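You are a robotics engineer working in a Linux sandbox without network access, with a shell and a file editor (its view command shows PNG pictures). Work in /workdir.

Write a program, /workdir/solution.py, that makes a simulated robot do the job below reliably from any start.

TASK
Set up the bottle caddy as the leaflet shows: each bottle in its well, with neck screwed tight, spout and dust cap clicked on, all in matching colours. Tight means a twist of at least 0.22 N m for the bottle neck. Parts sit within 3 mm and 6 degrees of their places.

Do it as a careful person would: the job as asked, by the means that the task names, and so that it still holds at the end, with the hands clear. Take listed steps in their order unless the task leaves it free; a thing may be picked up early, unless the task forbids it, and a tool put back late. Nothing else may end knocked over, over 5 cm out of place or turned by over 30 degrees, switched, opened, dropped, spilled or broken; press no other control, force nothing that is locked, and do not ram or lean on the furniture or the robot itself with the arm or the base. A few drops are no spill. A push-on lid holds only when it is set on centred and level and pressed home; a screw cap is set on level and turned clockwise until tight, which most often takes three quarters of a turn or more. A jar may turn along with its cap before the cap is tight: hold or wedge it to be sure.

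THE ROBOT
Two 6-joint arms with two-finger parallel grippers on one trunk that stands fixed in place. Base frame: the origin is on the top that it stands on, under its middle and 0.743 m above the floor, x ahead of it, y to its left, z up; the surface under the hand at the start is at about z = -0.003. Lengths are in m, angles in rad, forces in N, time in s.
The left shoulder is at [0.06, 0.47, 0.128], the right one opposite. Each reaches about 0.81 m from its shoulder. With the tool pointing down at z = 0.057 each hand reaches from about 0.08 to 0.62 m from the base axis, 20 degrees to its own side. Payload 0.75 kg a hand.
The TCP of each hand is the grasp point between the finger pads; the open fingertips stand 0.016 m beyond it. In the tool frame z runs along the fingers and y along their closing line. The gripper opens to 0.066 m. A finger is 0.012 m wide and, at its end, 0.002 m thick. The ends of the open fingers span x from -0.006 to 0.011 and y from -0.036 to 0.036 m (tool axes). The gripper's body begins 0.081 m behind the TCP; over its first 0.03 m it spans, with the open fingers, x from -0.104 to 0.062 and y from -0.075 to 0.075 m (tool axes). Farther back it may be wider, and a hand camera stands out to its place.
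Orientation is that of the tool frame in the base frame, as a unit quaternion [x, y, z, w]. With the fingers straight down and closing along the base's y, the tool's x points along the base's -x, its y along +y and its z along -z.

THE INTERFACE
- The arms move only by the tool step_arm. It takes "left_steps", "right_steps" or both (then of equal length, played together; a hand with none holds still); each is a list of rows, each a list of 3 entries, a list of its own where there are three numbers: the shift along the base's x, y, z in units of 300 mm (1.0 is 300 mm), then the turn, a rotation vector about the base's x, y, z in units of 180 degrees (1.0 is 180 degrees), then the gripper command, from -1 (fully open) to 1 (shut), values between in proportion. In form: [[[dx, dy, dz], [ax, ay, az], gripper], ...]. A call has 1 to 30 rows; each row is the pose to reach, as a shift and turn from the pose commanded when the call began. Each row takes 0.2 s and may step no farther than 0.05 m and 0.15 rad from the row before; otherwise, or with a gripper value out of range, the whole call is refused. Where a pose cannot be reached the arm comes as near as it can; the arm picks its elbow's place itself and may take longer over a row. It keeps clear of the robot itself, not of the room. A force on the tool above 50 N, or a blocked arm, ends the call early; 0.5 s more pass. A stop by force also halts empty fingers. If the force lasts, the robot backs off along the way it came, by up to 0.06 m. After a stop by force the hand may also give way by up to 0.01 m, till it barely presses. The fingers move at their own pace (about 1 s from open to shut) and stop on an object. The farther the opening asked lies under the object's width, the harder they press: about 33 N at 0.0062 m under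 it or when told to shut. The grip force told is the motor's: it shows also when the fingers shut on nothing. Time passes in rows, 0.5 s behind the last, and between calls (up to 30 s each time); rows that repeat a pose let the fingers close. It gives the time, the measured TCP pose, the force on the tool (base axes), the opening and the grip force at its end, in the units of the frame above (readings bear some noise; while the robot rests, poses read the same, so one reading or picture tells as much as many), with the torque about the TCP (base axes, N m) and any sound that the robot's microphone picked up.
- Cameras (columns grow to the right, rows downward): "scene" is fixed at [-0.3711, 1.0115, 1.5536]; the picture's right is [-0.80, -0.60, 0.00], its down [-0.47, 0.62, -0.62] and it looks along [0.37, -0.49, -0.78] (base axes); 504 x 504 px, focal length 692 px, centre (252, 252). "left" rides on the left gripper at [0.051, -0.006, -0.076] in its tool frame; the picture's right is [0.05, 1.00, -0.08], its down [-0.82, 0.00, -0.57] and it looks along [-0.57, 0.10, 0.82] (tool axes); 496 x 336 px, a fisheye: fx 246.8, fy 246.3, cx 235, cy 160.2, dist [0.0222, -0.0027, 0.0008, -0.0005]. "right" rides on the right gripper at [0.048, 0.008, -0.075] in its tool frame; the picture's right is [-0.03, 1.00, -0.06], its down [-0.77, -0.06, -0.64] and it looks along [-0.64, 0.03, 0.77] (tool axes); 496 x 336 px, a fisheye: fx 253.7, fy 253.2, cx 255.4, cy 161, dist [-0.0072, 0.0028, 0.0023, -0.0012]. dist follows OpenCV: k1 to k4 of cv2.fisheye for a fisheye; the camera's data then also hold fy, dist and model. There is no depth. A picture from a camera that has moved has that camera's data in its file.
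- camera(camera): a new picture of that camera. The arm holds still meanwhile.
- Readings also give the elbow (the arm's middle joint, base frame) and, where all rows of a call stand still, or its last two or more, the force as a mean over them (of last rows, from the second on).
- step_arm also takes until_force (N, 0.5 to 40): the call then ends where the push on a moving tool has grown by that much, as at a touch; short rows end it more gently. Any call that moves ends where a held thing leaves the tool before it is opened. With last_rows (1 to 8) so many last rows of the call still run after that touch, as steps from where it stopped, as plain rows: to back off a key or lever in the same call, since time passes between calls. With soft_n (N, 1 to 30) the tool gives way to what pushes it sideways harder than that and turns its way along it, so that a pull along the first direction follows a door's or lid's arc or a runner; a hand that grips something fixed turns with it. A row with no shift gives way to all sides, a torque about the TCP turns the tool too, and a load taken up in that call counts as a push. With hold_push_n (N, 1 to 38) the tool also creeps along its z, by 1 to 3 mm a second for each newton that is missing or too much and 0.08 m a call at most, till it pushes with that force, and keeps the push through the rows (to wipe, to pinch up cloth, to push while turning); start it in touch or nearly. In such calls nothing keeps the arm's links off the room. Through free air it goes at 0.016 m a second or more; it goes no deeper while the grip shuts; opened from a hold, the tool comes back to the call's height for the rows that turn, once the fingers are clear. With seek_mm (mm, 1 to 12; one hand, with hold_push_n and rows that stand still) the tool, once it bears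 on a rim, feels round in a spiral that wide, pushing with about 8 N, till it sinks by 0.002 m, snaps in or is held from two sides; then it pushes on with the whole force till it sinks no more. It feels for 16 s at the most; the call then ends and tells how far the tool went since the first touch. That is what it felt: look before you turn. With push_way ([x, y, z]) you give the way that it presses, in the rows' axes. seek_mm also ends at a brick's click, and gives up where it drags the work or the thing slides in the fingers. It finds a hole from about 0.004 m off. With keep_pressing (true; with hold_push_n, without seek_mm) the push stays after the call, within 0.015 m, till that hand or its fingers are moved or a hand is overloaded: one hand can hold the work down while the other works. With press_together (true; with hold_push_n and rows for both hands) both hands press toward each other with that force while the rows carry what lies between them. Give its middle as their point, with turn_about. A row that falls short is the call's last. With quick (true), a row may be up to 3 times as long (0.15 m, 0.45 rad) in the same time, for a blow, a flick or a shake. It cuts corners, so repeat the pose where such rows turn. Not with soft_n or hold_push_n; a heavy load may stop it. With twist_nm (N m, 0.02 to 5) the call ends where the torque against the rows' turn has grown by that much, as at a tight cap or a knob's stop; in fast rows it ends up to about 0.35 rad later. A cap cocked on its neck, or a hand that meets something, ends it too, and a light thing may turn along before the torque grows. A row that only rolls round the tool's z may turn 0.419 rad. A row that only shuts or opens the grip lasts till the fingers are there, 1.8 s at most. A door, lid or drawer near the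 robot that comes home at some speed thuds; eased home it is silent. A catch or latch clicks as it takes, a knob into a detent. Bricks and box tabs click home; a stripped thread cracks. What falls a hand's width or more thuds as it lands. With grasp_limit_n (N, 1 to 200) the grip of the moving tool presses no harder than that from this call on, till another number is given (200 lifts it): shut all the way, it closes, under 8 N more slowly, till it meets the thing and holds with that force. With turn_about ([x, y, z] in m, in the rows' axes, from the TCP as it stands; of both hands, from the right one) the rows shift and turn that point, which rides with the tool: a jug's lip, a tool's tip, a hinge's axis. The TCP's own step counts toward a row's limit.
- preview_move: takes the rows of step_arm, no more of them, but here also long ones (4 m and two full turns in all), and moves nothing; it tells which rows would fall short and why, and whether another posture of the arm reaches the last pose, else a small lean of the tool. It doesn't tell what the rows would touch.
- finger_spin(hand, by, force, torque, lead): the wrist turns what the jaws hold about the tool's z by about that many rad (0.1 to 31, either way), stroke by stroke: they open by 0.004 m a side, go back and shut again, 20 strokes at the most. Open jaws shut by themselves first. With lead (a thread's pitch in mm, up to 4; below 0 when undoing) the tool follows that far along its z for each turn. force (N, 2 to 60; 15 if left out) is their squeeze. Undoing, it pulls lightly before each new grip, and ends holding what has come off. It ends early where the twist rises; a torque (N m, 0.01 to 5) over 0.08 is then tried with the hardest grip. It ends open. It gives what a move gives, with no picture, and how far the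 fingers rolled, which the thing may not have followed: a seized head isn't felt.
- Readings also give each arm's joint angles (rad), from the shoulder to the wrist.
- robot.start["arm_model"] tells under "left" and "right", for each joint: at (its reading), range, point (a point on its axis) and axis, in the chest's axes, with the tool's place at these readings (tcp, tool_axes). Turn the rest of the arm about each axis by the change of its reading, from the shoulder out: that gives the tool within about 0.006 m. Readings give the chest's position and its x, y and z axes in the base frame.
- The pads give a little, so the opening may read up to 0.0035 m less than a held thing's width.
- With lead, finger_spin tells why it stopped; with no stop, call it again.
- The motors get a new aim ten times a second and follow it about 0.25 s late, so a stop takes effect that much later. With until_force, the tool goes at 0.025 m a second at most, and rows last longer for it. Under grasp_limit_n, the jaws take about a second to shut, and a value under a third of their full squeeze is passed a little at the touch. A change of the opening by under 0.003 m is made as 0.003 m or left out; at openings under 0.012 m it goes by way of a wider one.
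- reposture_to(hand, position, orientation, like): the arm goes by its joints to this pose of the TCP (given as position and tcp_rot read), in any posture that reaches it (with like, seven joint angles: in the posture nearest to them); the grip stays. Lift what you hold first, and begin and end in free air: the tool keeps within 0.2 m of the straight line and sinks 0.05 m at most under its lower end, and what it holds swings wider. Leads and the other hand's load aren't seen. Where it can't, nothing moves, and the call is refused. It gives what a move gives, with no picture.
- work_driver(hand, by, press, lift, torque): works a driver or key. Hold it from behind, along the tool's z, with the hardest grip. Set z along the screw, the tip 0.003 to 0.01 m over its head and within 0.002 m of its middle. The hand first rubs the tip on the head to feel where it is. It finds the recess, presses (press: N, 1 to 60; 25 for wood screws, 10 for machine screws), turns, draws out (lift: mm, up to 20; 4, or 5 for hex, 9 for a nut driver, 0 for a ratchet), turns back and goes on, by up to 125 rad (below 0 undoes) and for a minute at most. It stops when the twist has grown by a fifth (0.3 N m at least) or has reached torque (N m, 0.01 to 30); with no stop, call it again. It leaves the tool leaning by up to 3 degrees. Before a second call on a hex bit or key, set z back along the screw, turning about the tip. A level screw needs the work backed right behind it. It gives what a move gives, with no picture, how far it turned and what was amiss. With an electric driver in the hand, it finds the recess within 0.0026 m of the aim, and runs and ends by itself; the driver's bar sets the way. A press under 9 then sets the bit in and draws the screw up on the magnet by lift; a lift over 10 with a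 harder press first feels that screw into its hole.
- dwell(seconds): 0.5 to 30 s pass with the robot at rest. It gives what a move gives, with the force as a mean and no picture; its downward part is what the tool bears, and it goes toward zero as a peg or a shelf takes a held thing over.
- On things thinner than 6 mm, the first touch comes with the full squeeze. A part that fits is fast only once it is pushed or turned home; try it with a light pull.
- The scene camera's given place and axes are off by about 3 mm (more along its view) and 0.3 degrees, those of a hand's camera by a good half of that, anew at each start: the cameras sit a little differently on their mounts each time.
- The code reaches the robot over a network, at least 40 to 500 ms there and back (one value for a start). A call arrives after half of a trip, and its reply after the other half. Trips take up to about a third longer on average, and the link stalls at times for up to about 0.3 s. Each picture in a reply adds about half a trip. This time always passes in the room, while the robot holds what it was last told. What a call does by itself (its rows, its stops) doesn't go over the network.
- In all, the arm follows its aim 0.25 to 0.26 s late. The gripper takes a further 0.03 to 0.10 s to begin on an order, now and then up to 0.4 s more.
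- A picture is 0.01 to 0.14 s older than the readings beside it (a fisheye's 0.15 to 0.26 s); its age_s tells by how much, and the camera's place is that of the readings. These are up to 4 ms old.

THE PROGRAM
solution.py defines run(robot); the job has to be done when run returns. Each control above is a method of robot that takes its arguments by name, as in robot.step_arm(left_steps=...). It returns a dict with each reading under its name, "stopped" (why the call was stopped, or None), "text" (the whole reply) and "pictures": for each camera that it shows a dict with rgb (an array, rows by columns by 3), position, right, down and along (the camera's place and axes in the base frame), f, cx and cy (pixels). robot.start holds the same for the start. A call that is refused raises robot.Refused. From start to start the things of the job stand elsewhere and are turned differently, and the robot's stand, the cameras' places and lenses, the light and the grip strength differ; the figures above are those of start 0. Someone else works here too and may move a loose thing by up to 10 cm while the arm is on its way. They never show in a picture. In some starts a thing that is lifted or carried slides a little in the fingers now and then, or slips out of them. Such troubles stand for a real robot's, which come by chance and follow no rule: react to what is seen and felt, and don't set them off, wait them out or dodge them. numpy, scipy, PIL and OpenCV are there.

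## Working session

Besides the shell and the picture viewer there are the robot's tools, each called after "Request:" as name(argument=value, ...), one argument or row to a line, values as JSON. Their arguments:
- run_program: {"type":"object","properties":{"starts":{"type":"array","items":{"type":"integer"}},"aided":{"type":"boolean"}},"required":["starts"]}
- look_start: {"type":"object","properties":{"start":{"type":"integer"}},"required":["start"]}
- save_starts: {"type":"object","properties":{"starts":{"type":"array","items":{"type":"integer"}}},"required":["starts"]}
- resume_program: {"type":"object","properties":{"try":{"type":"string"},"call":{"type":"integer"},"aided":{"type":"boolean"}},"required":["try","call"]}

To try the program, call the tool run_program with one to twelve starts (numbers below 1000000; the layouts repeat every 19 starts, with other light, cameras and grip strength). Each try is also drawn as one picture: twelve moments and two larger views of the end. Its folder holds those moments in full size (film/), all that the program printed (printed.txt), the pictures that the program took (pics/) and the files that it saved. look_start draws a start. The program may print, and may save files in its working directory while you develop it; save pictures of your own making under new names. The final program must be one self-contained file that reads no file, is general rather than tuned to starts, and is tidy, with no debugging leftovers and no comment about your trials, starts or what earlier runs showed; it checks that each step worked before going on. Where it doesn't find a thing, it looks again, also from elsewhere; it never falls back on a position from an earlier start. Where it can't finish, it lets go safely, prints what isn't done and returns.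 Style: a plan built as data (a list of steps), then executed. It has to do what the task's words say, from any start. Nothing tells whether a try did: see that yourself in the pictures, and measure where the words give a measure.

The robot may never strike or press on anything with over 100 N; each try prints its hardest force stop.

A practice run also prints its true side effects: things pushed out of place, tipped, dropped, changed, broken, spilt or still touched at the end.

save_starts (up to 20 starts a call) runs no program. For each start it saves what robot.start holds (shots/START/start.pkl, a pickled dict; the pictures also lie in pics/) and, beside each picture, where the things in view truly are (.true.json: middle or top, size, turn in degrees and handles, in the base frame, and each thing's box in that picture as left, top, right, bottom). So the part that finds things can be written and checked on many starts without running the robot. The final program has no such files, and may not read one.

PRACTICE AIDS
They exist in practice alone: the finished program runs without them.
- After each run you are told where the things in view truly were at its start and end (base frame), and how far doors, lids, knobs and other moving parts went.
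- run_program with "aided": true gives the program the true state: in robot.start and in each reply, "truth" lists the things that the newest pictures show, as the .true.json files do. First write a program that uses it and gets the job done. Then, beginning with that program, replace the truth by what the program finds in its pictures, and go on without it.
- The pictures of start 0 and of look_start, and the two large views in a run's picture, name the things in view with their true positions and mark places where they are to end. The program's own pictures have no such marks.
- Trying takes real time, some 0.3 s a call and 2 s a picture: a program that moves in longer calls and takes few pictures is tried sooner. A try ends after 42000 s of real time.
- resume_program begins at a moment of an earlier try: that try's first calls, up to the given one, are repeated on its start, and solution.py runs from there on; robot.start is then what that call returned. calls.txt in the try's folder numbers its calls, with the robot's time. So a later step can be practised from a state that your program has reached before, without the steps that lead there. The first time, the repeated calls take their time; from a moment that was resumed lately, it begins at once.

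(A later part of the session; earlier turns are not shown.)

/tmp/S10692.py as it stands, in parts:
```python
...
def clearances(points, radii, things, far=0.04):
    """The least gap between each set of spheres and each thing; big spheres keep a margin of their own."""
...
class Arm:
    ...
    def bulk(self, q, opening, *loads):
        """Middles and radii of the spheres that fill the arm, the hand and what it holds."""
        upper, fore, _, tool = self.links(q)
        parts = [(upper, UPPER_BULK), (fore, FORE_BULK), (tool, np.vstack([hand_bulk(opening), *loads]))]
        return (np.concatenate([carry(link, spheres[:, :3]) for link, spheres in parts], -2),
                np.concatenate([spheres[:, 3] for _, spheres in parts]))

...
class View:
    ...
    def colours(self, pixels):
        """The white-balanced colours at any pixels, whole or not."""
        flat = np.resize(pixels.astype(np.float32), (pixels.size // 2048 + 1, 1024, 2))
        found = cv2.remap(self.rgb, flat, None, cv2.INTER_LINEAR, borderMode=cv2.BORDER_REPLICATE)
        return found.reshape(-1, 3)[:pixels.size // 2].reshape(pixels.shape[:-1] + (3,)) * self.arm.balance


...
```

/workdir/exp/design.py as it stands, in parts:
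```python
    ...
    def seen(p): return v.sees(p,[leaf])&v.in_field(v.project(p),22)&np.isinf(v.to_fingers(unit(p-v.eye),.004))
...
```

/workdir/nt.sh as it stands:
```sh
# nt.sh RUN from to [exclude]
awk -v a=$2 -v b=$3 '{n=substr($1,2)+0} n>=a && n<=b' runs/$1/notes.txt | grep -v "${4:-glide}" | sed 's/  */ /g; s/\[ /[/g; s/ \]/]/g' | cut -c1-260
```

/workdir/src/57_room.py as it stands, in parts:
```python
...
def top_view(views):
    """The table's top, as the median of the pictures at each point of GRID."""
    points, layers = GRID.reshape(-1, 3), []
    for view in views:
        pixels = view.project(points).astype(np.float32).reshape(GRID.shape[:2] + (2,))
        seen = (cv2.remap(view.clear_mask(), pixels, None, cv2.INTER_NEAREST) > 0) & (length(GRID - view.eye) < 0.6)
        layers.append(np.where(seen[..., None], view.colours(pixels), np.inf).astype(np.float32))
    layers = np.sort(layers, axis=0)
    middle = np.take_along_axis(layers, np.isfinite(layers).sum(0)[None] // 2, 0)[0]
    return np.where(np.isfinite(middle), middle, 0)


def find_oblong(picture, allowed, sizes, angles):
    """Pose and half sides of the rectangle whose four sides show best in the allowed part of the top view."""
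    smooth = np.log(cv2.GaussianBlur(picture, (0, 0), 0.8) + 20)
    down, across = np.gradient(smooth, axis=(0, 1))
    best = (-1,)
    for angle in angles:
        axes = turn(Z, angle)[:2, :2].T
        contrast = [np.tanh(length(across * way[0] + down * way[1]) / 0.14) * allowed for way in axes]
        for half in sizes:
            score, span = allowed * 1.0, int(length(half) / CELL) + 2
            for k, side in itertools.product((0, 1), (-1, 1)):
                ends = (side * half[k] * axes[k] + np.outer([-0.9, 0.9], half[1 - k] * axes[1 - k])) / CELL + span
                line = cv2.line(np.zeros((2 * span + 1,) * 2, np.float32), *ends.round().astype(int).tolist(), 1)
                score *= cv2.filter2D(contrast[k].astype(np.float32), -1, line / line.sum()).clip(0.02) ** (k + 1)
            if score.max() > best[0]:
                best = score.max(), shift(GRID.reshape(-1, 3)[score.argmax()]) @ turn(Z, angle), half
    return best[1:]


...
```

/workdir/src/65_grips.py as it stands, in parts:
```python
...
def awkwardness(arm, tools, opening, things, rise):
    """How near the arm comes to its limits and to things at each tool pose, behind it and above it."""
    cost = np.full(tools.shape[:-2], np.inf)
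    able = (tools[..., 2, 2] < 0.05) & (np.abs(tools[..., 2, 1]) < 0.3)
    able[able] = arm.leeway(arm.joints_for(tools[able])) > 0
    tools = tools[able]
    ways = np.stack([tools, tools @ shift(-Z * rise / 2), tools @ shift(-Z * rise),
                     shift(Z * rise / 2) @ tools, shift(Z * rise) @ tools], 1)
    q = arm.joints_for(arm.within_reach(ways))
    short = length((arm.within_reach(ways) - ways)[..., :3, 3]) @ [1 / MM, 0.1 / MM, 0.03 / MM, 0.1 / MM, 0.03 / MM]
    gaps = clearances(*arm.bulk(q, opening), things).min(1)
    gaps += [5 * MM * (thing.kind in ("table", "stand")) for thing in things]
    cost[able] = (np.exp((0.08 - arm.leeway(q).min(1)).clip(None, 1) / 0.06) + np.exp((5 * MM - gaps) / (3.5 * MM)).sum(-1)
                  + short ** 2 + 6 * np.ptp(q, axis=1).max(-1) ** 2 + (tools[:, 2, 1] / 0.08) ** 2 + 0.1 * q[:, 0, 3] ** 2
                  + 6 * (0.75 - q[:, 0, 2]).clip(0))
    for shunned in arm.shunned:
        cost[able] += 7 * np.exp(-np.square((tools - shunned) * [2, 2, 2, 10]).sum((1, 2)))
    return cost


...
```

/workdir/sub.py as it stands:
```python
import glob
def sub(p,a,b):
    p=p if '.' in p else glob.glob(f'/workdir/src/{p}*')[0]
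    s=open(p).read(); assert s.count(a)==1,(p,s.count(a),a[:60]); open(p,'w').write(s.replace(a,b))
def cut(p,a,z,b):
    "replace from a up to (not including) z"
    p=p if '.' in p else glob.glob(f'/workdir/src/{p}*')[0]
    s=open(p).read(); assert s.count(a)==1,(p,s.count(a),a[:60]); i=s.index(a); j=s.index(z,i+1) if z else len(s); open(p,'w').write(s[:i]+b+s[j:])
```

Request:
run_program(
  starts=[53,56,58,38,40,42,43,44,47,48],
  aided=true,
)

```text
start 53: the program ran to its end; ended at 2257 s after 1535 calls; force stops 0; side effects: none; picture: runs/033_start53/film.png
truly, at the start (base frame, m): lime bottle middle [0.331, 0.542, 0.045], turned -96.0 degrees; orange bottle middle [0.345, 0.371, 0.045], turned -165.0 degrees; hibiscus bottle middle [0.419, 0.3, 0.045], turned 169.0 degrees; agave bottle middle [0.114, 0.002, 0.045], turned 162.0 degrees; copper jigger middle [0.607, 0.338, 0.035], turned 9.0 degrees; bottle neck middle [0.274, -0.501, 0.017], turned -65.0 degrees; pour spout middle [0.499, -0.328, 0.006], turned 146.0 degrees; dust cap middle [0.185, 0.16, 0.002], turned 121.0 degrees; bottle neck middle [0.374, -0.15, 0.017], turned -45.0 degrees; pour spout middle [0.221, -0.03, 0.006], turned -25.0 degrees; dust cap middle [0.155, 0.331, 0.002], turned 150.0 degrees; bottle neck middle [0.555, -0.246, 0.017], turned -64.0 degrees; pour spout middle [0.47, -0.434, 0.006], turned 106.0 degrees; dust cap middle [0.371, 0.474, 0.003], turned 49.0 degrees; bottle neck middle [0.034, -0.116, 0.017], turned -64.0 degrees; pour spout middle [0.131, -0.293, 0.006], turned -154.0 degrees
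truly, at the end (base frame, m): lime bottle middle [0.309, 0.145, 0.061], turned 177.0 degrees; orange bottle middle [0.305, 0.073, 0.061], turned 176.0 degrees; hibiscus bottle middle [0.3, 0.001, 0.061], turned 87.0 degrees; agave bottle middle [0.296, -0.071, 0.061], turned -93.0 degrees; copper jigger middle [0.292, -0.138, 0.052], turned 26.0 degrees; bottle neck middle [0.309, 0.145, 0.121], turned -9.0 degrees; dust cap middle [0.309, 0.145, 0.17], turned 19.0 degrees; bottle neck middle [0.305, 0.073, 0.121], turned 106.0 degrees; dust cap middle [0.305, 0.073, 0.17], turned 169.0 degrees; bottle neck middle [0.3, 0.001, 0.121], turned 125.0 degrees; pour spout middle [0.3, 0.001, 0.157], turned -87.0 degrees; dust cap middle [0.3, 0.001, 0.17], turned 156.0 degrees; bottle neck middle [0.296, -0.071, 0.121], turned -79.0 degrees; pour spout middle [0.296, -0.071, 0.157], turned -61.0 degrees; dust cap middle [0.296, -0.071, 0.17], turned 94.0 degrees; parts holder middle [0.366, -0.347, 0.006], turned -120.0 degrees
The caddy is set up.

start 56: the program ran to its end; ended at 2287 s after 1402 calls; force stops 0; side effects: none; picture: runs/033_start56/film.png
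truly, at the start (base frame, m): lime bottle middle [0.178, 0.255, 0.054], turned -160.0 degrees; orange bottle middle [0.43, 0.182, 0.054], turned 57.0 degrees; hibiscus bottle middle [0.571, 0.357, 0.054], turned -151.0 degrees; agave bottle middle [0.422, 0.03, 0.054], turned 160.0 degrees; copper jigger middle [0.459, 0.253, 0.043], turned -15.0 degrees; bottle neck middle [0.255, -0.429, 0.023], turned -59.0 degrees; pour spout middle [0.42, -0.19, 0.012], turned 113.0 degrees; dust cap middle [0.337, 0.351, 0.008], turned 101.0 degrees; bottle neck middle [-0.001, -0.209, 0.023], turned -161.0 degrees; pour spout middle [0.317, -0.312, 0.012], turned -15.0 degrees; dust cap middle [0.431, 0.363, 0.008], turned -178.0 degrees; bottle neck middle [0.136, -0.201, 0.023], turned 37.0 degrees; pour spout middle [0.264, -0.279, 0.012], turned -103.0 degrees; dust cap middle [0.19, 0.179, 0.008], turned 95.0 degrees; bottle neck middle [0.508, -0.469, 0.023], turned -38.0 degrees; pour spout middle [0.533, -0.339, 0.012], turned -35.0 degrees
truly, at the end (base frame, m): lime bottle middle [0.334, 0.116, 0.072], turned 173.0 degrees; orange bottle middle [0.327, 0.037, 0.072], turned -96.0 degrees; hibiscus bottle middle [0.318, -0.042, 0.072], turned 174.0 degrees; agave bottle middle [0.31, -0.12, 0.072], turned 174.0 degrees; copper jigger middle [0.302, -0.193, 0.062], turned 130.0 degrees; bottle neck middle [0.334, 0.116, 0.138], turned 78.0 degrees; pour spout middle [0.334, 0.116, 0.176], turned -167.0 degrees; dust cap middle [0.334, 0.116, 0.191], turned -180.0 degrees; bottle neck middle [0.327, 0.037, 0.138], turned 133.0 degrees; pour spout middle [0.327, 0.037, 0.176], turned -173.0 degrees; dust cap middle [0.327, 0.037, 0.191], turned 168.0 degrees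; bottle neck middle [0.318, -0.042, 0.138], turned -139.0 degrees; pour spout middle [0.318, -0.042, 0.176], turned -162.0 degrees; dust cap middle [0.318, -0.042, 0.191], turned 137.0 degrees; bottle neck middle [0.31, -0.12, 0.138], turned 128.0 degrees; pour spout middle [0.31, -0.12, 0.176], turned -41.0 degrees
The caddy is set up.

start 58: the program ran to its end; ended at 7544 s after 3911 calls; force stops 3, the hardest at 50 N; side effects: none; picture: runs/033_start58/film.png
truly, at the start (base frame, m): lime bottle middle [0.464, 0.365, 0.047], turned -28.0 degrees; orange bottle middle [0.284, 0.222, 0.02], turned -96.0 degrees; hibiscus bottle middle [0.46, 0.147, 0.047], turned -166.0 degrees; agave bottle middle [0.409, 0.063, 0.047], turned 81.0 degrees; copper jigger middle [0.177, 0.031, 0.037], turned -11.0 degrees; bottle neck middle [0.54, -0.393, 0.019], turned 142.0 degrees; pour spout middle [0.337, -0.531, 0.008], turned 174.0 degrees; dust cap middle [0.184, 0.293, 0.004], turned 9.0 degrees; bottle neck middle [0.186, -0.434, 0.019], turned 110.0 degrees; pour spout middle [0.43, -0.183, 0.008], turned 9.0 degrees; dust cap middle [0.535, 0.453, 0.004], turned 165.0 degrees; bottle neck middle [0.137, -0.089, 0.019], turned 19.0 degrees; pour spout middle [0.292, -0.484, 0.008], turned 24.0 degrees; dust cap middle [0.596, 0.357, 0.004], turned 75.0 degrees; bottle neck middle [0.187, -0.202, 0.019], turned -73.0 degrees; pour spout middle [0.379, -0.338, 0.021], turned 162.0 degrees
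truly, at the end (base frame, m): lime bottle middle [0.342, -0.245, 0.035], turned 69.0 degrees; orange bottle middle [0.141, 0.066, 0.047], turned -125.0 degrees; hibiscus bottle middle [0.305, -0.022, 0.064], turned -97.0 degrees; agave bottle middle [0.297, -0.094, 0.064], turned 83.0 degrees; copper jigger middle [0.289, -0.161, 0.054], turned -113.0 degrees; bottle neck middle [0.498, 0.295, 0.019], turned -52.0 degrees; pour spout middle [0.337, -0.531, 0.008], turned 174.0 degrees; dust cap middle [0.184, 0.293, 0.004], turned 9.0 degrees; bottle neck middle [0.186, -0.434, 0.019], turned 110.0 degrees; pour spout middle [0.43, -0.183, 0.008], turned 8.0 degrees; dust cap middle [0.535, 0.453, 0.004], turned 165.0 degrees; bottle neck middle [0.305, -0.022, 0.124], turned 23.0 degrees; pour spout middle [0.305, -0.022, 0.16], turned -168.0 degrees; dust cap middle [0.305, -0.022, 0.173], turned 49.0 degrees; bottle neck middle [0.297, -0.094, 0.124], turned 75.0 degrees; pour spout middle [0.297, -0.094, 0.16], turned 138.0 degrees
insert orange bottle: the orange bottle is not where it should be
insert yellow bottle: the yellow bottle does not go in
insert orange bottle: the orange bottle does not go in
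insert orange bottle: the orange bottle does not go in
insert orange bottle: the orange bottle is nowhere to be seen
insert orange bottle: the orange bottle is nowhere to be seen
insert orange bottle: the orange bottle is nowhere to be seen
insert orange bottle: the orange bottle is nowhere to be seen
insert orange bottle: the orange bottle is nowhere to be seen
insert green neck: the green bottle is not where it should be
insert yellow neck: the right hand has met something
insert green neck: the right hand has met something
insert yellow neck: a hand still holds the green neck
insert green neck: the green neck is nowhere to be seen
insert yellow neck: the yellow neck is nowhere to be seen
insert green neck: the green neck is nowhere to be seen
insert yellow neck: the yellow neck is nowhere to be seen
insert green neck: the right hand has met something
insert yellow neck: a hand still holds the green neck
insert green neck: the green bottle is not where it should be
insert green neck: the green bottle is not where it should be
insert green neck: the green bottle is not where it should be
insert red cap: the left arm did not get there: stopped in row 7 (left hand): the held thing left the tool; the commanded pose is now the measured one
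Not done: insert orange bottle, insert orange neck, tighten orange neck, insert orange spout, click orange spout, insert orange cap, click orange cap, insert green neck, tighten green neck, insert green spout, click green spout, insert green cap, click green cap

start 38: the program did not end by itself; ended at 139 s after 70 calls; force stops 0; side effects: none; picture: runs/033_start38/film.png
truly, at the start (base frame, m): lime bottle middle [0.436, 0.065, 0.051], turned 85.0 degrees; orange bottle middle [0.33, 0.37, 0.051], turned -161.0 degrees; hibiscus bottle middle [0.445, 0.364, 0.051], turned -136.0 degrees; agave bottle middle [0.391, 0.244, 0.051], turned -57.0 degrees; copper jigger middle [0.186, -0.244, 0.04], turned 82.0 degrees; bottle neck middle [0.235, -0.508, 0.02], turned 48.0 degrees; pour spout middle [0.509, -0.292, 0.009], turned -11.0 degrees; dust cap middle [0.347, 0.467, 0.004], turned 94.0 degrees; bottle neck middle [0.222, -0.303, 0.02], turned -142.0 degrees; pour spout middle [0.395, -0.142, 0.009], turned 1.0 degrees; dust cap middle [0.16, 0.051, 0.004], turned -116.0 degrees; bottle neck middle [0.423, -0.019, 0.02], turned 168.0 degrees; pour spout middle [0.301, -0.305, 0.009], turned -14.0 degrees; bottle neck middle [0.172, -0.09, 0.02], turned -154.0 degrees; pour spout middle [0.439, -0.491, 0.009], turned -19.0 degrees; dust cap middle [0.406, 0.486, 0.004], turned -166.0 degrees
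truly, at the end (base frame, m): lime bottle middle [0.436, 0.065, 0.051], turned 85.0 degrees; orange bottle middle [0.33, 0.37, 0.051], turned -161.0 degrees; hibiscus bottle middle [0.445, 0.364, 0.051], turned -136.0 degrees; agave bottle middle [0.391, 0.244, 0.051], turned -57.0 degrees; copper jigger middle [0.186, -0.244, 0.04], turned 82.0 degrees; bottle neck middle [0.235, -0.508, 0.02], turned 48.0 degrees; pour spout middle [0.509, -0.292, 0.009], turned -11.0 degrees; dust cap middle [0.347, 0.467, 0.004], turned 94.0 degrees; bottle neck middle [0.222, -0.303, 0.02], turned -142.0 degrees; pour spout middle [0.395, -0.142, 0.009], turned 1.0 degrees; dust cap middle [0.16, 0.051, 0.004], turned -116.0 degrees; bottle neck middle [0.423, -0.019, 0.02], turned 168.0 degrees; pour spout middle [0.301, -0.305, 0.009], turned -14.0 degrees; dust cap middle [0.508, 0.472, 0.004], turned 119.0 degrees; bottle neck middle [0.172, -0.09, 0.02], turned -154.0 degrees; pour spout middle [0.439, -0.491, 0.009], turned -19.0 degrees

start 40: the program ran to its end; ended at 2269 s after 1437 calls; force stops 0; side effects: none; picture: runs/033_start40/film.png
truly, at the start (base frame, m): lime bottle middle [0.346, 0.528, 0.047], turned 127.0 degrees; orange bottle middle [0.168, 0.19, 0.047], turned 132.0 degrees; hibiscus bottle middle [0.612, 0.303, 0.047], turned 74.0 degrees; agave bottle middle [0.396, -0.061, 0.047], turned 58.0 degrees; copper jigger middle [0.439, 0.324, 0.037], turned -149.0 degrees; bottle neck middle [0.317, -0.44, 0.016], turned 60.0 degrees; pour spout middle [0.399, -0.178, 0.005], turned -127.0 degrees; dust cap middle [0.248, 0.48, 0.0], turned -131.0 degrees; bottle neck middle [0.09, 0.025, 0.016], turned -98.0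 degrees; pour spout middle [0.175, -0.18, 0.005], turned 133.0 degrees; dust cap middle [0.215, 0.254, 0.014], turned 102.0 degrees; bottle neck middle [0.459, -0.484, 0.016], turned 177.0 degrees; pour spout middle [0.486, -0.301, 0.005], turned -29.0 degrees; dust cap middle [0.307, 0.283, 0.0], turned 19.0 degrees; bottle neck middle [0.221, -0.296, 0.016], turned 32.0 degrees; pour spout middle [0.512, -0.382, 0.005], turned -75.0 degrees
truly, at the end (base frame, m): lime bottle middle [0.311, 0.163, 0.066], turned 87.0 degrees; orange bottle middle [0.307, 0.082, 0.066], turned -93.0 degrees; hibiscus bottle middle [0.304, 0.002, 0.066], turned 177.0 degrees; agave bottle middle [0.3, -0.077, 0.066], turned 177.0 degrees; copper jigger middle [0.296, -0.152, 0.055], turned -32.0 degrees; bottle neck middle [0.311, 0.163, 0.132], turned 71.0 degrees; pour spout middle [0.311, 0.163, 0.172], turned -145.0 degrees; dust cap middle [0.311, 0.163, 0.186], turned 93.0 degrees; bottle neck middle [0.307, 0.082, 0.132], turned 47.0 degrees; pour spout middle [0.307, 0.082, 0.172], turned -63.0 degrees; dust cap middle [0.307, 0.082, 0.186], turned -127.0 degrees; bottle neck middle [0.304, 0.002, 0.132], turned 18.0 degrees; pour spout middle [0.304, 0.002, 0.172], turned -171.0 degrees; dust cap middle [0.304, 0.002, 0.186], turned 154.0 degrees; bottle neck middle [0.3, -0.077, 0.132], turned 62.0 degrees; pour spout middle [0.3, -0.077, 0.172], turned -31.0 degrees
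The caddy is set up.

start 42: the program ran to its end; ended at 2410 s after 1617 calls; force stops 0; side effects: none; picture: runs/033_start42/film.png
truly, at the start (base frame, m): lime bottle middle [0.549, 0.468, 0.054], turned 154.0 degrees; orange bottle middle [0.447, 0.274, 0.054], turned 54.0 degrees; hibiscus bottle middle [0.589, 0.264, 0.054], turned -151.0 degrees; agave bottle middle [0.419, -0.002, 0.054], turned -9.0 degrees; copper jigger middle [0.182, -0.057, 0.043], turned 99.0 degrees; bottle neck middle [0.527, -0.433, 0.022], turned -64.0 degrees; pour spout middle [0.228, -0.474, 0.009], turned 11.0 degrees; dust cap middle [0.169, 0.253, 0.005], turned 85.0 degrees; bottle neck middle [0.275, -0.58, 0.022], turned -72.0 degrees; pour spout middle [0.309, -0.478, 0.01], turned -15.0 degrees; dust cap middle [0.303, 0.212, 0.005], turned 75.0 degrees; bottle neck middle [0.558, -0.301, 0.022], turned -5.0 degrees; pour spout middle [0.322, -0.296, 0.01], turned 157.0 degrees; dust cap middle [0.538, 0.324, 0.005], turned 110.0 degrees; bottle neck middle [0.078, -0.284, 0.022], turned 168.0 degrees; pour spout middle [0.082, -0.218, 0.01], turned 177.0 degrees
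truly, at the end (base frame, m): lime bottle middle [0.301, 0.128, 0.074], turned 179.0 degrees; orange bottle middle [0.299, 0.043, 0.074], turned -91.0 degrees; hibiscus bottle middle [0.298, -0.042, 0.074], turned 89.0 degrees; agave bottle middle [0.297, -0.126, 0.074], turned -1.0 degrees; copper jigger middle [0.294, -0.204, 0.063], turned -166.0 degrees; bottle neck middle [0.301, 0.128, 0.144], turned 130.0 degrees; pour spout middle [0.301, 0.128, 0.185], turned -113.0 degrees; dust cap middle [0.301, 0.128, 0.201], turned -174.0 degrees; bottle neck middle [0.299, 0.043, 0.144], turned -114.0 degrees; pour spout middle [0.299, 0.043, 0.185], turned -160.0 degrees; dust cap middle [0.299, 0.043, 0.201], turned 174.0 degrees; bottle neck middle [0.298, -0.042, 0.144], turned 41.0 degrees; pour spout middle [0.298, -0.042, 0.185], turned -144.0 degrees; dust cap middle [0.298, -0.042, 0.201], turned 170.0 degrees; bottle neck middle [0.297, -0.126, 0.144], turned -47.0 degrees; pour spout middle [0.297, -0.126, 0.185], turned -159.0 degrees
insert yellow bottle: the walnut caddy is not where it should be
insert orange cap: the orange cap does not go in
The caddy is set up.

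start 43: the program ran to its end; ended at 1968 s after 1382 calls; force stops 0; side effects: none; picture: runs/033_start43/film.png
truly, at the start (base frame, m): lime bottle middle [0.119, 0.331, 0.049], turned -111.0 degrees; orange bottle middle [0.337, 0.284, 0.049], turned 173.0 degrees; hibiscus bottle middle [0.344, -0.366, 0.049], turned -41.0 degrees; agave bottle middle [0.352, 0.453, 0.049], turned 154.0 degrees; copper jigger middle [0.461, 0.402, 0.039], turned 38.0 degrees; bottle neck middle [0.413, -0.16, 0.02], turned -30.0 degrees; pour spout middle [0.349, -0.3, 0.009], turned 100.0 degrees; dust cap middle [0.24, 0.227, 0.005], turned 144.0 degrees; bottle neck middle [0.213, -0.451, 0.02], turned -4.0 degrees; pour spout middle [0.555, -0.258, 0.009], turned -41.0 degrees; dust cap middle [0.329, 0.372, 0.005], turned 77.0 degrees; bottle neck middle [0.561, -0.466, 0.02], turned -75.0 degrees; pour spout middle [0.351, -0.464, 0.009], turned -64.0 degrees; dust cap middle [0.438, 0.216, 0.005], turned 131.0 degrees; bottle neck middle [0.172, -0.083, 0.02], turned 40.0 degrees; pour spout middle [0.25, -0.268, 0.009], turned 2.0 degrees
truly, at the end (base frame, m): lime bottle middle [0.335, 0.15, 0.066], turned 88.0 degrees; orange bottle middle [0.333, 0.075, 0.066], turned 88.0 degrees; hibiscus bottle middle [0.331, 0.001, 0.066], turned -2.0 degrees; agave bottle middle [0.329, -0.073, 0.066], turned 178.0 degrees; copper jigger middle [0.327, -0.142, 0.056], turned 43.0 degrees; bottle neck middle [0.335, 0.15, 0.128], turned -16.0 degrees; pour spout middle [0.335, 0.15, 0.164], turned -155.0 degrees; dust cap middle [0.335, 0.15, 0.178], turned -145.0 degrees; bottle neck middle [0.333, 0.075, 0.128], turned 15.0 degrees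; dust cap middle [0.333, 0.075, 0.178], turned -144.0 degrees; bottle neck middle [0.331, 0.001, 0.128], turned -20.0 degrees; pour spout middle [0.331, 0.001, 0.164], turned -165.0 degrees; dust cap middle [0.331, 0.001, 0.178], turned 174.0 degrees; bottle neck middle [0.329, -0.073, 0.128], turned 132.0 degrees; pour spout middle [0.329, -0.073, 0.164], turned -63.0 degrees; dust cap middle [0.329, -0.073, 0.178], turned 139.0 degrees
The caddy is set up.

start 44: the program ran to its end; ended at 2845 s after 1453 calls; force stops 0; side effects: none; picture: runs/033_start44/film.png
truly, at the start (base frame, m): lime bottle middle [0.363, 0.411, 0.048], turned -93.0 degrees; orange bottle middle [0.407, -0.06, 0.048], turned -1.0 degrees; hibiscus bottle middle [0.595, 0.303, 0.048], turned -165.0 degrees; agave bottle middle [0.437, 0.124, 0.048], turned 127.0 degrees; copper jigger middle [0.188, 0.26, 0.039], turned -2.0 degrees; bottle neck middle [0.238, 0.075, 0.019], turned -148.0 degrees; pour spout middle [0.472, -0.477, 0.009], turned 34.0 degrees; dust cap middle [0.39, 0.334, 0.005], turned -152.0 degrees; bottle neck middle [0.118, -0.349, 0.019], turned 171.0 degrees; pour spout middle [0.376, -0.457, 0.009], turned -72.0 degrees; dust cap middle [0.293, 0.218, 0.018], turned -155.0 degrees; bottle neck middle [0.094, -0.231, 0.019], turned 101.0 degrees; pour spout middle [0.252, -0.301, 0.009], turned -116.0 degrees; dust cap middle [0.463, 0.417, 0.005], turned 33.0 degrees; bottle neck middle [0.161, -0.079, 0.019], turned 16.0 degrees; pour spout middle [0.513, -0.342, 0.009], turned -60.0 degrees
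truly, at the end (base frame, m): lime bottle middle [0.336, 0.129, 0.066], turned 173.0 degrees; orange bottle middle [0.327, 0.055, 0.066], turned 83.0 degrees; hibiscus bottle middle [0.317, -0.019, 0.066], turned 83.0 degrees; agave bottle middle [0.308, -0.093, 0.066], turned 173.0 degrees; copper jigger middle [0.299, -0.162, 0.056], turned 92.0 degrees; bottle neck middle [0.336, 0.129, 0.128], turned 102.0 degrees; pour spout middle [0.336, 0.129, 0.164], turned -150.0 degrees; dust cap middle [0.336, 0.129, 0.178], turned 75.0 degrees; bottle neck middle [0.327, 0.055, 0.128], turned 164.0 degrees; pour spout middle [0.327, 0.055, 0.164], turned -172.0 degrees; dust cap middle [0.327, 0.055, 0.178], turned -150.0 degrees; bottle neck middle [0.317, -0.019, 0.128], turned 143.0 degrees; pour spout middle [0.317, -0.019, 0.164], turned -171.0 degrees; dust cap middle [0.317, -0.019, 0.178], turned 174.0 degrees; bottle neck middle [0.308, -0.093, 0.128], turned -153.0 degrees; pour spout middle [0.308, -0.093, 0.164], turned -106.0 degrees
insert yellow bottle: the walnut caddy is not where it should be
The caddy is set up.

start 47: the program did not end by itself; ended at 126 s after 70 calls; force stops 0; side effects: none; picture: runs/033_start47/film.png
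truly, at the start (base frame, m): lime bottle middle [0.112, -0.014, 0.046], turned 100.0 degrees; orange bottle middle [0.369, 0.26, 0.046], turned 118.0 degrees; hibiscus bottle middle [0.342, 0.464, 0.046], turned -1.0 degrees; agave bottle middle [0.46, 0.43, 0.046], turned 14.0 degrees; copper jigger middle [0.456, -0.035, 0.035], turned 3.0 degrees; bottle neck middle [0.05, -0.322, 0.015], turned 45.0 degrees; pour spout middle [0.483, -0.427, 0.003], turned -95.0 degrees; dust cap middle [0.227, 0.019, -0.001], turned 173.0 degrees; bottle neck middle [0.154, -0.156, 0.015], turned -94.0 degrees; pour spout middle [0.498, -0.256, 0.003], turned -62.0 degrees; dust cap middle [0.596, 0.313, -0.001], turned 52.0 degrees; bottle neck middle [0.165, -0.268, 0.015], turned -97.0 degrees; pour spout middle [0.457, -0.495, 0.003], turned -94.0 degrees; dust cap middle [0.494, 0.159, -0.001], turned -22.0 degrees; bottle neck middle [0.203, -0.536, 0.015], turned -67.0 degrees; pour spout middle [0.495, -0.314, 0.003], turned -14.0 degrees
truly, at the end (base frame, m): lime bottle middle [0.112, -0.014, 0.046], turned 100.0 degrees; orange bottle middle [0.369, 0.26, 0.046], turned 118.0 degrees; hibiscus bottle middle [0.342, 0.464, 0.046], turned -1.0 degrees; agave bottle middle [0.46, 0.43, 0.046], turned 14.0 degrees; copper jigger middle [0.456, -0.035, 0.035], turned 3.0 degrees; bottle neck middle [0.05, -0.322, 0.015], turned 45.0 degrees; pour spout middle [0.483, -0.427, 0.003], turned -95.0 degrees; dust cap middle [0.227, 0.019, -0.001], turned 173.0 degrees; bottle neck middle [0.154, -0.156, 0.015], turned -94.0 degrees; pour spout middle [0.498, -0.256, 0.003], turned -62.0 degrees; dust cap middle [0.596, 0.313, -0.001], turned 52.0 degrees; bottle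 neck middle [0.165, -0.268, 0.015], turned -97.0 degrees; pour spout middle [0.457, -0.495, 0.003], turned -94.0 degrees; dust cap middle [0.494, 0.159, -0.001], turned -22.0 degrees; bottle neck middle [0.203, -0.536, 0.015], turned -67.0 degrees; pour spout middle [0.495, -0.314, 0.003], turned -14.0 degrees

start 48: the program ran to its end; ended at 2236 s after 1426 calls; force stops 0; side effects: none; picture: runs/033_start48/film.png
truly, at the start (base frame, m): lime bottle middle [0.144, 0.354, 0.047], turned 106.0 degrees; orange bottle middle [0.438, -0.021, 0.047], turned -101.0 degrees; hibiscus bottle middle [0.464, 0.424, 0.047], turned -50.0 degrees; agave bottle middle [0.332, 0.369, 0.047], turned 91.0 degrees; copper jigger middle [0.125, -0.104, 0.037], turned 171.0 degrees; bottle neck middle [0.286, -0.454, 0.015], turned 8.0 degrees; pour spout middle [0.168, -0.299, 0.003], turned -107.0 degrees; dust cap middle [0.439, 0.326, -0.001], turned 122.0 degrees; bottle neck middle [0.272, -0.285, 0.015], turned -27.0 degrees; pour spout middle [0.382, -0.22, 0.003], turned 117.0 degrees; dust cap middle [0.152, 0.091, -0.001], turned -135.0 degrees; bottle neck middle [0.358, -0.326, 0.015], turned -132.0 degrees; pour spout middle [0.352, -0.464, 0.003], turned 88.0 degrees; dust cap middle [0.49, 0.341, -0.001], turned 138.0 degrees; bottle neck middle [0.582, -0.204, 0.015], turned -67.0 degrees; pour spout middle [0.413, 0.108, 0.003], turned -155.0 degrees
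truly, at the end (base frame, m): lime bottle middle [0.312, 0.182, 0.067], turned -179.0 degrees; orange bottle middle [0.315, 0.099, 0.067], turned -89.0 degrees; hibiscus bottle middle [0.317, 0.015, 0.067], turned -178.0 degrees; agave bottle middle [0.32, -0.068, 0.067], turned -88.0 degrees; copper jigger middle [0.321, -0.144, 0.056], turned 61.0 degrees; bottle neck middle [0.312, 0.182, 0.136], turned -90.0 degrees; pour spout middle [0.312, 0.182, 0.177], turned -128.0 degrees; dust cap middle [0.312, 0.182, 0.192], turned 171.0 degrees; bottle neck middle [0.315, 0.099, 0.136], turned -147.0 degrees; pour spout middle [0.315, 0.099, 0.177], turned -162.0 degrees; dust cap middle [0.315, 0.099, 0.192], turned 140.0 degrees; bottle neck middle [0.317, 0.015, 0.136], turned 22.0 degrees; pour spout middle [0.317, 0.015, 0.177], turned -170.0 degrees; dust cap middle [0.317, 0.015, 0.192], turned 159.0 degrees; bottle neck middle [0.32, -0.068, 0.136], turned 48.0 degrees; pour spout middle [0.32, -0.068, 0.177], turned 176.0 degrees
The caddy is set up.
```

```bash
cd /workdir; ls -la --time-style=full-iso runs/033_start38 runs/033_start47; cat runs/033_start38/printed.txt | tail; tail -3 runs/033_start38/calls.txt; for n in 53 56 58 38 40 42 43 44 47 48; do echo $n $(ls -l --time-style=+%T runs/033_start$n/pics | sed -n '2p;$p' | awk '{print $6}') $(tail -1 runs/033_start$n/notes.txt 2>/dev/null); done; free -m; dmesg 2>/dev/null | tail
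```

```text
runs/033_start38:
total 1376
drwxr-xr-x  4 agent agent    4096 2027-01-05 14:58:51.896044131 +0000 .
drwxr-xr-x 85 agent agent    4096 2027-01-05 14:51:53.036026464 +0000 ..
-rw-r--r--  1 agent agent    1282 1970-01-01 00:00:00.000000000 +0000 calls.txt
drwxr-xr-x  2 agent agent    4096 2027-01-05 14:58:51.128044099 +0000 film
-rw-r--r--  1 agent agent 1271283 1970-01-01 00:00:00.000000000 +0000 film.png
drwxr-xr-x  2 agent agent    4096 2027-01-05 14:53:06.613610110 +0000 pics
-rw-r--r--  1 agent agent       0 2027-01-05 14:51:08.999918187 +0000 printed.txt
-rw-r--r--  1 agent agent  111740 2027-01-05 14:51:08.691789716 +0000 solution.py

runs/033_start47:
total 1280
drwxr-xr-x  4 agent agent    4096 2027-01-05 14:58:55.708044292 +0000 .
drwxr-xr-x 85 agent agent    4096 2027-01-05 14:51:53.036026464 +0000 ..
-rw-r--r--  1 agent agent    1276 1970-01-01 00:00:00.000000000 +0000 calls.txt
drwxr-xr-x  2 agent agent    4096 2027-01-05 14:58:54.804044254 +0000 film
-rw-r--r--  1 agent agent 1171869 1970-01-01 00:00:00.000000000 +0000 film.png
drwxr-xr-x  2 agent agent    4096 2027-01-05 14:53:45.131731591 +0000 pics
-rw-r--r--  1 agent agent       0 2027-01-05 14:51:53.355505862 +0000 printed.txt
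-rw-r--r--  1 agent agent  111740 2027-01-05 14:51:53.039541756 +0000 solution.py
68 135.5 s camera
69 138.8 s step_arm
70 139.1 s camera
53 00:00:00 00:00:00 [1535] real 2897 cpu 169.4
56 00:00:00 00:00:00 [1402] real 3090 cpu 117.4
58 00:00:00 00:00:00 [3911] real 1.123e+04 cpu 1452
38 00:00:00 00:00:00
40 00:00:00 00:00:00 [1437] real 2855 cpu 165.5
42 00:00:00 00:00:00 [1617] real 3205 cpu 150.3
43 00:00:00 00:00:00 [1382] real 2658 cpu 128.7
44 00:00:00 00:00:00 [1453] real 3653 cpu 130.8
47 00:00:00 00:00:00
48 00:00:00 00:00:00 [1426] real 3070 cpu 104.8
               total        used        free      shared  buff/cache   available
Mem:            3987         458        3363          13         435        3529
Swap:              0           0           0
```

```bash
cd /workdir && cat > /tmp/e.py <<'EOF'
from sub import *
cut('57','        layers.append(np.where(seen','\n\ndef find_oblong','''        layers.append(np.where(seen[..., None], view.colours(pixels).clip(0, 254), 255).astype(np.uint8))
    layers = np.sort(layers, axis=0)
    middle = np.take_along_axis(layers, (layers < 255).sum(0)[None] // 2, 0)[0]
    return np.where(middle < 255, middle, 0).astype(np.float32)
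''')
sub('65','''    gaps = clearances(*arm.bulk(q, opening), things).min(1)''','''    gaps = np.vstack([clearances(*arm.bulk(some, opening), things).min(1) for some in np.array_split(q, 1 + len(q) // 300)])''')
EOF
PYTHONPATH=. python3 /tmp/e.py; ./py exp/mem.py 033_start40 | tail -9; grep "SETBACK\|robot:" runs/033_start58/notes.txt | cut -c1-170 | head -40; grep "^\[70\] found" runs/033_start58/notes.txt | head -5
```

```text
find_furniture (208, 228) (208, 228) 1.0
find_lost (208, 228) (209, 228) 14.1
find_rack (209, 228) (209, 243) 4.1
find_rack (209, 243) (209, 243) 4.4
find_lost (209, 243) (209, 243) 0.8
read_labels (209, 243) (209, 243) 0.1
done (209, 243)
relays (210, 243)
relays (208, 244)
[153] SETBACK insert orange bottle the orange bottle is not where it should be
[419] SETBACK insert yellow bottle the yellow bottle does not go in
[822] SETBACK insert orange bottle the orange bottle does not go in
[1215] SETBACK insert orange bottle the orange bottle does not go in
[1311] SETBACK insert orange bottle the orange bottle is nowhere to be seen
[1408] SETBACK insert orange bottle the orange bottle is nowhere to be seen
[1562] SETBACK insert orange bottle the orange bottle is nowhere to be seen
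[1657] SETBACK insert orange bottle the orange bottle is nowhere to be seen
[1752] SETBACK insert orange bottle the orange bottle is nowhere to be seen
[1903] SETBACK insert green neck the green bottle is not where it should be
[1992]    robot: step_arm ['heard: thud, thud']
[2032]    robot: step_arm ['stopped in row 5 (right hand): the torque grew by the amount asked; the commanded pose is now the measured one']
[2049] SETBACK insert yellow neck the right hand has met something
[2181] SETBACK insert green neck the right hand has met something
[2184]    robot: step_arm ['stopped in row 9 (right hand): the force on the tool passed its limit at 50 N (the readings are from after the stop); the commanded pose is no
[2263] SETBACK insert yellow neck a hand still holds the green neck
[2452] SETBACK insert green neck the green neck is nowhere to be seen
[2573] SETBACK insert yellow neck the yellow neck is nowhere to be seen
[2694] SETBACK insert green neck the green neck is nowhere to be seen
[2815] SETBACK insert yellow neck the yellow neck is nowhere to be seen
[2999] SETBACK insert green neck the right hand has met something
[3013]    robot: step_arm ['stopped in row 8 (right hand): the force on the tool passed its limit at 50 N (the readings are from after the stop); the commanded pose is no
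[3017]    robot: step_arm ['stopped in row 9 (right hand): the force on the tool passed its limit at 50 N (the readings are from after the stop); the commanded pose is no
[3083]    robot: step_arm ['heard: thud']
[3086] SETBACK insert yellow neck a hand still holds the green neck
[3198] SETBACK insert green neck the green bottle is not where it should be
[3295]    robot: step_arm ['stopped in row 5 (right hand): the torque grew by the amount asked; the commanded pose is now the measured one']
[3332] SETBACK insert green neck the green bottle is not where it should be
[3375] SETBACK insert green neck the green bottle is not where it should be
[3493]    robot: step_arm ['heard: snap']
[3562]    robot: step_arm ['heard: snap']
[3614]    robot: step_arm ['stopped in row 7 (left hand): the held thing left the tool; the commanded pose is now the measured one']
[3615] SETBACK insert red cap the left arm did not get there: stopped in row 7 (left hand): the held thing left the tool; the commanded pose is now the measured one
[3729]    robot: step_arm ['heard: snap']
[3827]    robot: step_arm ['heard: snap']
[70] found green bottle 0.6882 [0.4586 0.3681 0.0449] [-0.0099  0.0076  0.9999]
[70] found orange bottle 0.1826 [ 0.1783 -0.4262  0.0471] [-0.002   0.0021  1.    ]
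[70] found red bottle 0.6632 [0.4549 0.1495 0.0472] [-0.0032  0.0062  1.    ]
[70] found yellow bottle 0.7324 [0.4034 0.0657 0.0471] [-0.0045  0.0056  1.    ]
[70] found copper jigger 0.7749 [0.1708 0.033  0.0363] [0.0023 0.0046 1.    ]
```

View /workdir/runs/033_start58/film.png

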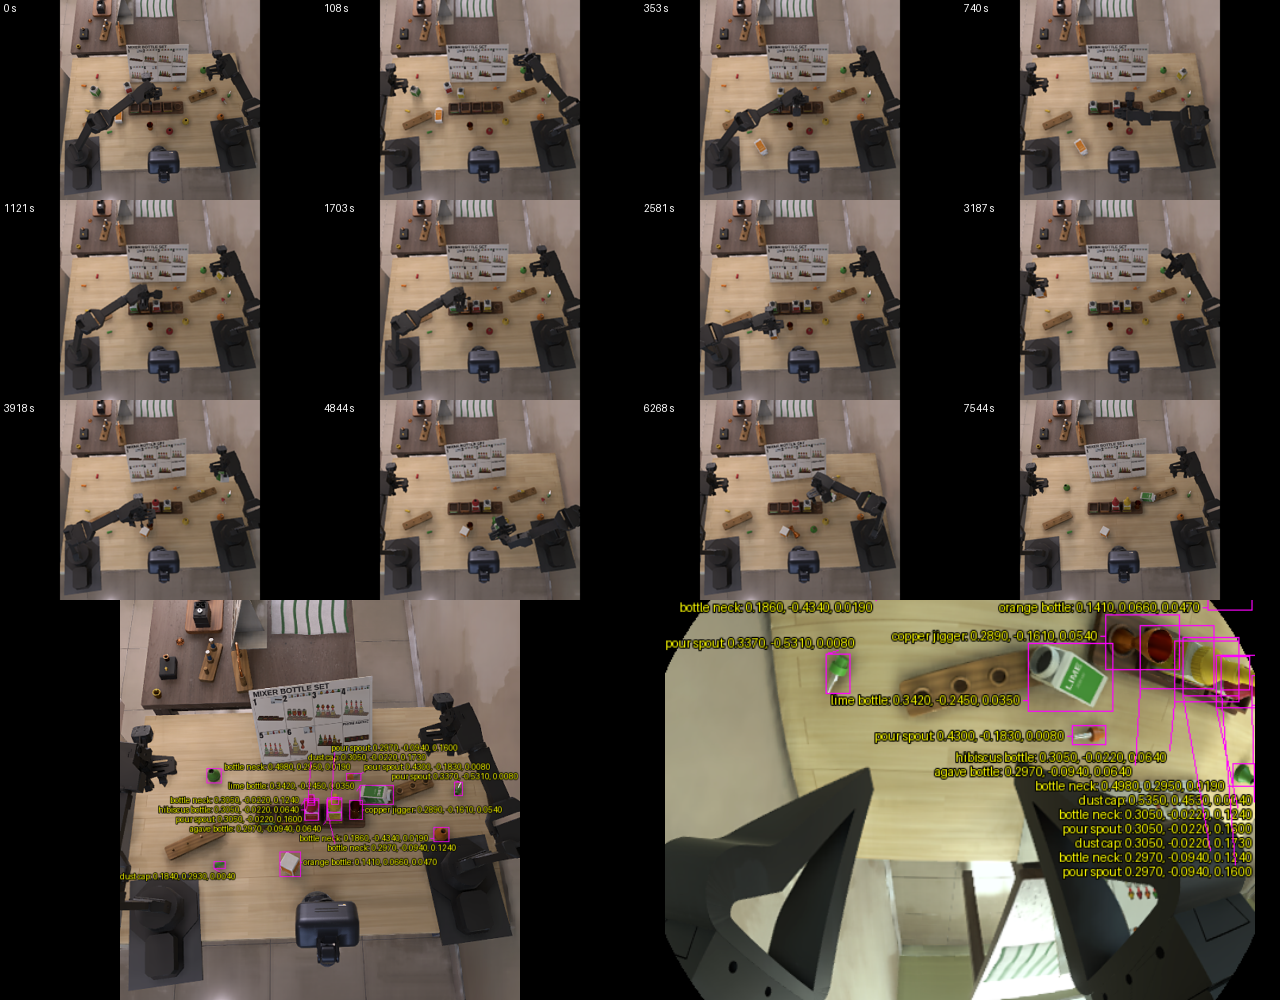

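```bash
cd /workdir && grep -v "^\[70\]        " runs/033_start58/notes.txt | grep -A200 "^\[70\] tips" | grep -v "glide" | grep -B200 -m1 "STEP" | sed 's/  */ /g' | cut -c1-200 | grep -v "found.*\(neck\|spout\|cap\)"; sh nt.sh 033_start58 71 260 "glide\|settle\|lower\|eased\|^\[[0-9]*\]        \|STEP clear" | cut -c1-200| head -90
```

```text
[70] tips [-0.4 0.8 -0.4] [-0. 0.2 0. -0.2]
[70] tips [-1.2 0.4 -2.3] [-0. -0.2 0. 0.2]
[70] calib 9112 2588 5615 0.262 
 [[-0.92 -0.01 0.06 3.07 1.32 -1.99 -0.06 0.03 0.02 -0.04 0.04 -0.02 -0.78 0.29 -2.49]
 [-0.64 -0.03 0.29 2.3 1.2 -1.24 0. 0.03 -0.01 0.03 0.06 -0.01 0.78 -0.29 2.49]]
[70] leaflet 21 12 392.3
[70] caddy [ 0.2975 -0.0195 -0.0031] [-0.0896 0.2011 -5.6201] 0.934 0.8621
[70] found green bottle 0.6882 [0.4586 0.3681 0.0449] [-0.0099 0.0076 0.9999]
[70] found orange bottle 0.1826 [ 0.1783 -0.4262 0.0471] [-0.002 0.0021 1. ]
[70] found red bottle 0.6632 [0.4549 0.1495 0.0472] [-0.0032 0.0062 1. ]
[70] found yellow bottle 0.7324 [0.4034 0.0657 0.0471] [-0.0045 0.0056 1. ]
[70] found copper jigger 0.7749 [0.1708 0.033 0.0363] [0.0023 0.0046 1. ]
[70] open end green cap 0.22
[70] open end orange cap 0.09
[70] open end red cap 0.07
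[70] open end yellow cap 0.03
[70] peg rack 0.6749 [0.265 0.3701 0.0073]
[70] peg rack 0.678 [0.265 0.37 0.0073]
[70] peg rack 0.6787 [0.265 0.37 0.0072]
[70] peg rack 0.6785 [0.265 0.3701 0.0072]
[70] socket rack 0.6673 [ 0.3509 -0.3496 0.0082]
[70] socket rack 0.6694 [ 0.3509 -0.3496 0.0081]
[70] socket rack 0.6709 [ 0.3509 -0.3495 0.0082]
[70] socket rack 0.6705 [ 0.3509 -0.3495 0.0082]
[70] found orange bottle 0.1751 [ 0.1788 -0.4256 0.0474] [-0.001 0.0026 1. ]
[70] found orange bottle 0.1855 [ 0.3705 -0.4098 0.0454] [0.0012 0.0011 1. ]
[70] found orange bottle 0.7365 [0.28 0.2246 0.0182] [ 0.9937 -0.1093 -0.0229]
[70] [[122. 0. 0. 12.]
 [ 0. 177. 0. 0.]
 [ 0. 9. 194. 0.]
 [ 0. 27. 0. 213.]]
[70] None [-0.002 -0.0001 1. ] {'green': np.int64(-150), 'orange': np.int64(-72), 'red': np.int64(6), 'yellow': np.int64(84)}
[70] STEP clear copper jigger 
[75] refit green bottle 1 0.77 [-0.1 0.1 -0.3] [-0. 0. -0.2] #0
[78] refit green bottle 2 0.77 [-0. -0.2 -0.2] [-0.1 0.1 0.] #1
[82] refit green bottle 2 0.69 [0. -0.1 0.2] [-0.1 0.1 0.2] #2
[84] took green bottle 43.5 44.55 33.1 0 [1.8 -1.7 0.2]
[86] slid? 0.5438 0.584 0.58
[86] hold green bottle 0.54 [-0.4 -0.2 0.2] [0.3 -0.1 -0.] #3
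[88] caddy 0.84 [-0.3 0.3 -0.] -5.647
[90] hold green bottle 0.73 [0.6 0.4 -0.2] [-0.5 0.5 -0.1] #4
[90] refit walnut caddy 1 0.77 [0.2 -0. 0.3] [-0. -0. 0.2] #5
[92] hold green bottle 0.73 [0. 0.1 0.1] [-0.1 0. -0.2] #6
[92] refit walnut caddy 1 0.76 [0.2 0.1 0.2] [-0. -0. 0.2] #7
[94] hold green bottle 0.74 [0. 0. 0.] [-0. 0. -0.1] #8
[94] refit walnut caddy 1 0.72 [0.1 -0.2 -0.1] [-0. -0. 0.] #9
[101] hold green bottle 0.67 [0.1 -0. -0.4] [-0.1 0. -0.] #10
[102] in 9.848 [0.2 -0.2 10.1] 0.1064 ([('bottle', [317, 117, 75], 0)], array([311.6, 120.2, 73.5]))
[109] hold green bottle 0.67 [0.1 0. 0.3] [0.1 0.3 -0.2] #11
[110] in -3 [0.1 -0.4 -1.5] 0.2708 ([('bottle', [317, 117, 64], 0)], array([311.5, 119.8, 61.8]))
[114] caddy 0.69 [0.3 -0.5 0.] -5.222
[114] below 0.69 [-0. 0.2 0.4] #12
[115] seated 0.81 [0.2 -0.4 -1.4] 0.3441 #13 ([('bottle', [317, 117, 64], 0)], array([311.5, 119.8, 61.8]))
[115] STEP insert orange bottle checkpoint 115
[115] choice orange bottle [49.8, inf, 9.1, inf] left 128
[120] refit orange bottle 1 0.83 [1.8 -0. -0.6] [0.8 -0. -0.] #14
[125] refit orange bottle 2 0.86 [0.1 0.1 -0.2] [0.3 -0.7 0.] #15
[129] refit orange bottle 2 0.83 [-0.2 0.2 0.2] [0.2 -0.5 0.1] #16
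[131] took orange bottle 43.7 44.55 33.1 0 [0.1 -3.3 -0.4]
[133] hold orange bottle 0.82 [-0. 0.1 -0.] [0.3 0.1 -0.6] #17
[133] choice orange bottle [inf, 7.9, 24.2, 36.0] left 127
[138] hold orange bottle 0.82 [-1.3 0.2 1.5] [-0.3 4. 0.3] #18
[148] refit orange bottle 1 0.82 [0.3 -0.2 0.1] [-0.5 -0.7 -0.] #19
[148] choice orange bottle [2.7, inf] left -22
[153] refit orange bottle 1 0.03 [2. 1.6 0.7] [-0.7 -0.1 -7.2] #20
[153] SETBACK insert orange bottle the orange bottle is not where it should be
[161] relocate orange bottle [0.0, 0.01, 0.28] [0.0497 0.1589 0.0176] [0.0747 0.232 0.0153] [-0.8499 -0.5176 0.0982] ['#21', '#22', '#23']
[161] STEP insert red bottle checkpoint 161
[161] choice red bottle [0.3, inf] left 0
[167] refit red bottle 1 0.75 [0. 0.1 -2.1] [0. 0. 0.1] #24
[171] refit red bottle 2 0.79 [-0.2 0.2 0.2] [0.1 0. 0.1] #25
[174] refit red bottle 2 0.81 [-0.2 -0. -0.1] [-0. 0. 0.2] #26
[176] took red bottle 43.5 44.55 33.5 0 [-0.8 1.5 0.]
[178] hold red bottle 0.59 [-0. 0. -0.4] [0.2 -0.5 -0.1] #27
[182] caddy 0.76 [0.7 0.2 -0.] -5.7
[184] hold red bottle 0.8 [0.5 0.1 -0.5] [-0.2 0.3 0.] #28
[184] refit walnut caddy 1 0.7 [-0.9 0.4 -0.2] [-0. 0. -0.] #29
[187] hold red bottle 0.8 [-0. 0. 0.] [-0. 0. 0.] #30
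[187] refit walnut caddy 1 0.65 [-0.1 0.1 0.2] [-0. 0. -0.1] #31
[192] hold red bottle 0.8 [0. 0. -0.1] [-0. 0. 0.1] #32
[192] refit walnut caddy 1 0.62 [0.1 0.1 0.1] [-0. 0. 0.] #33
[201] hold red bottle 0.74 [-0. 0. -0.] [0. -0.1 -0.] #34
[202] in 9.848 [-0.6 0.4 10.6] 0.5233 ([('bottle', [303, -27, 74], 0)], array([297.4, -24.5, 74.]))
[211] hold red bottle 0.74 [-0. -0. -0.1] [-0. -0. -0.1] #35
[212] in -3 [0.1 -0.8 -0.] 0.6913 ([('bottle', [304, -28, 64], 0)], array([298.2, -25.1, 63.5]))
[216] caddy 0.65 [-0.8 0.6 0.] -5.721
[216] below 0.66 [0.1 0.1 0.] #36
[217] seated 0.78 [-0.1 -0.8 -1.1] 0.4868 #37 ([('bottle', [304, -28, 64], 0)], array([298.2, -25.1, 63.5]))
[217] STEP insert yellow bottle checkpoint 217
[217] choice yellow bottle [2.9, 2.2] right -22
[223] refit yellow bottle 1 0.69 [-0.2 1.1 -2.1] [0. 0. 0.] #38
[228] refit yellow bottle 2 0.67 [-0.2 -0.5 0.6] [0.1 0.1 0.1] #39
[233] refit yellow bottle 2 0.63 [-0.3 -0.5 0.7] [0.1 0.1 0.4] #40
[235] took yellow bottle 43.5 44.55 32.9 0 [10.1 14.3 2.8]
[237] slid? 0.5529 0.4769 0.58
[237] hold yellow bottle 0.55 [-0.7 0. -0.5] [-0.3 -0.7 -0.4] #41
[239] caddy 0.54 [-0.4 -0.4 -0.] -5.164
[241] hold yellow bottle 0.6 [0. 0.1 -0.1] [-0.2 -0.1 -0.1] #42
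[241] refit walnut caddy 1 0.46 [-0.2 0.5 -0.4] [0. 0. -0.3] #43
[243] hold yellow bottle 0.59 [0.1 0. -0.3] [-0. -0.1 -0.2] #44
[243] refit walnut caddy 1 0.4 [0.1 0.2 0.5] [-0. 0. -0.2] #45
[245] slid? 0.5639 0.5666 0.5874
[245] hold yellow bottle 0.56 [0. 0. 0.1] [-0. 0.1 -0.1] #46
[245] refit walnut caddy 1 0.42 [-0. -0.1 0.2] [0. 0. -0.] #47
[251] slid? 0.5529 0.5195 0.5639
[251] hold yellow bottle 0.55 [0.5 0. -0.2] [-0.3 2. -0.] #48
[252] in 9.848 [0.4 -0.8 19.7] 1.576 ([('bottle', [297, -98, 83], 1)], array([290.6, -96.6, 83.7]))
[254] slid? 0.5639 0.5914 0.5529
[254] hold yellow bottle 0.56 [-0.3 -0. 0.] [-0. -0.6 0.] #49
[254] refit walnut caddy 1 0.42 [-0.1 0.6 -0.2] [0. 0. -0.3] #50
[257] slid? 0.5728 0.5567 0.5639
[257] hold yellow bottle 0.57 [0. 0. -0.] [-0. 0. -0.] #51
[257] refit walnut caddy 1 0.43 [0.2 0. -0.1] [0. 0. -0.1] #52
```

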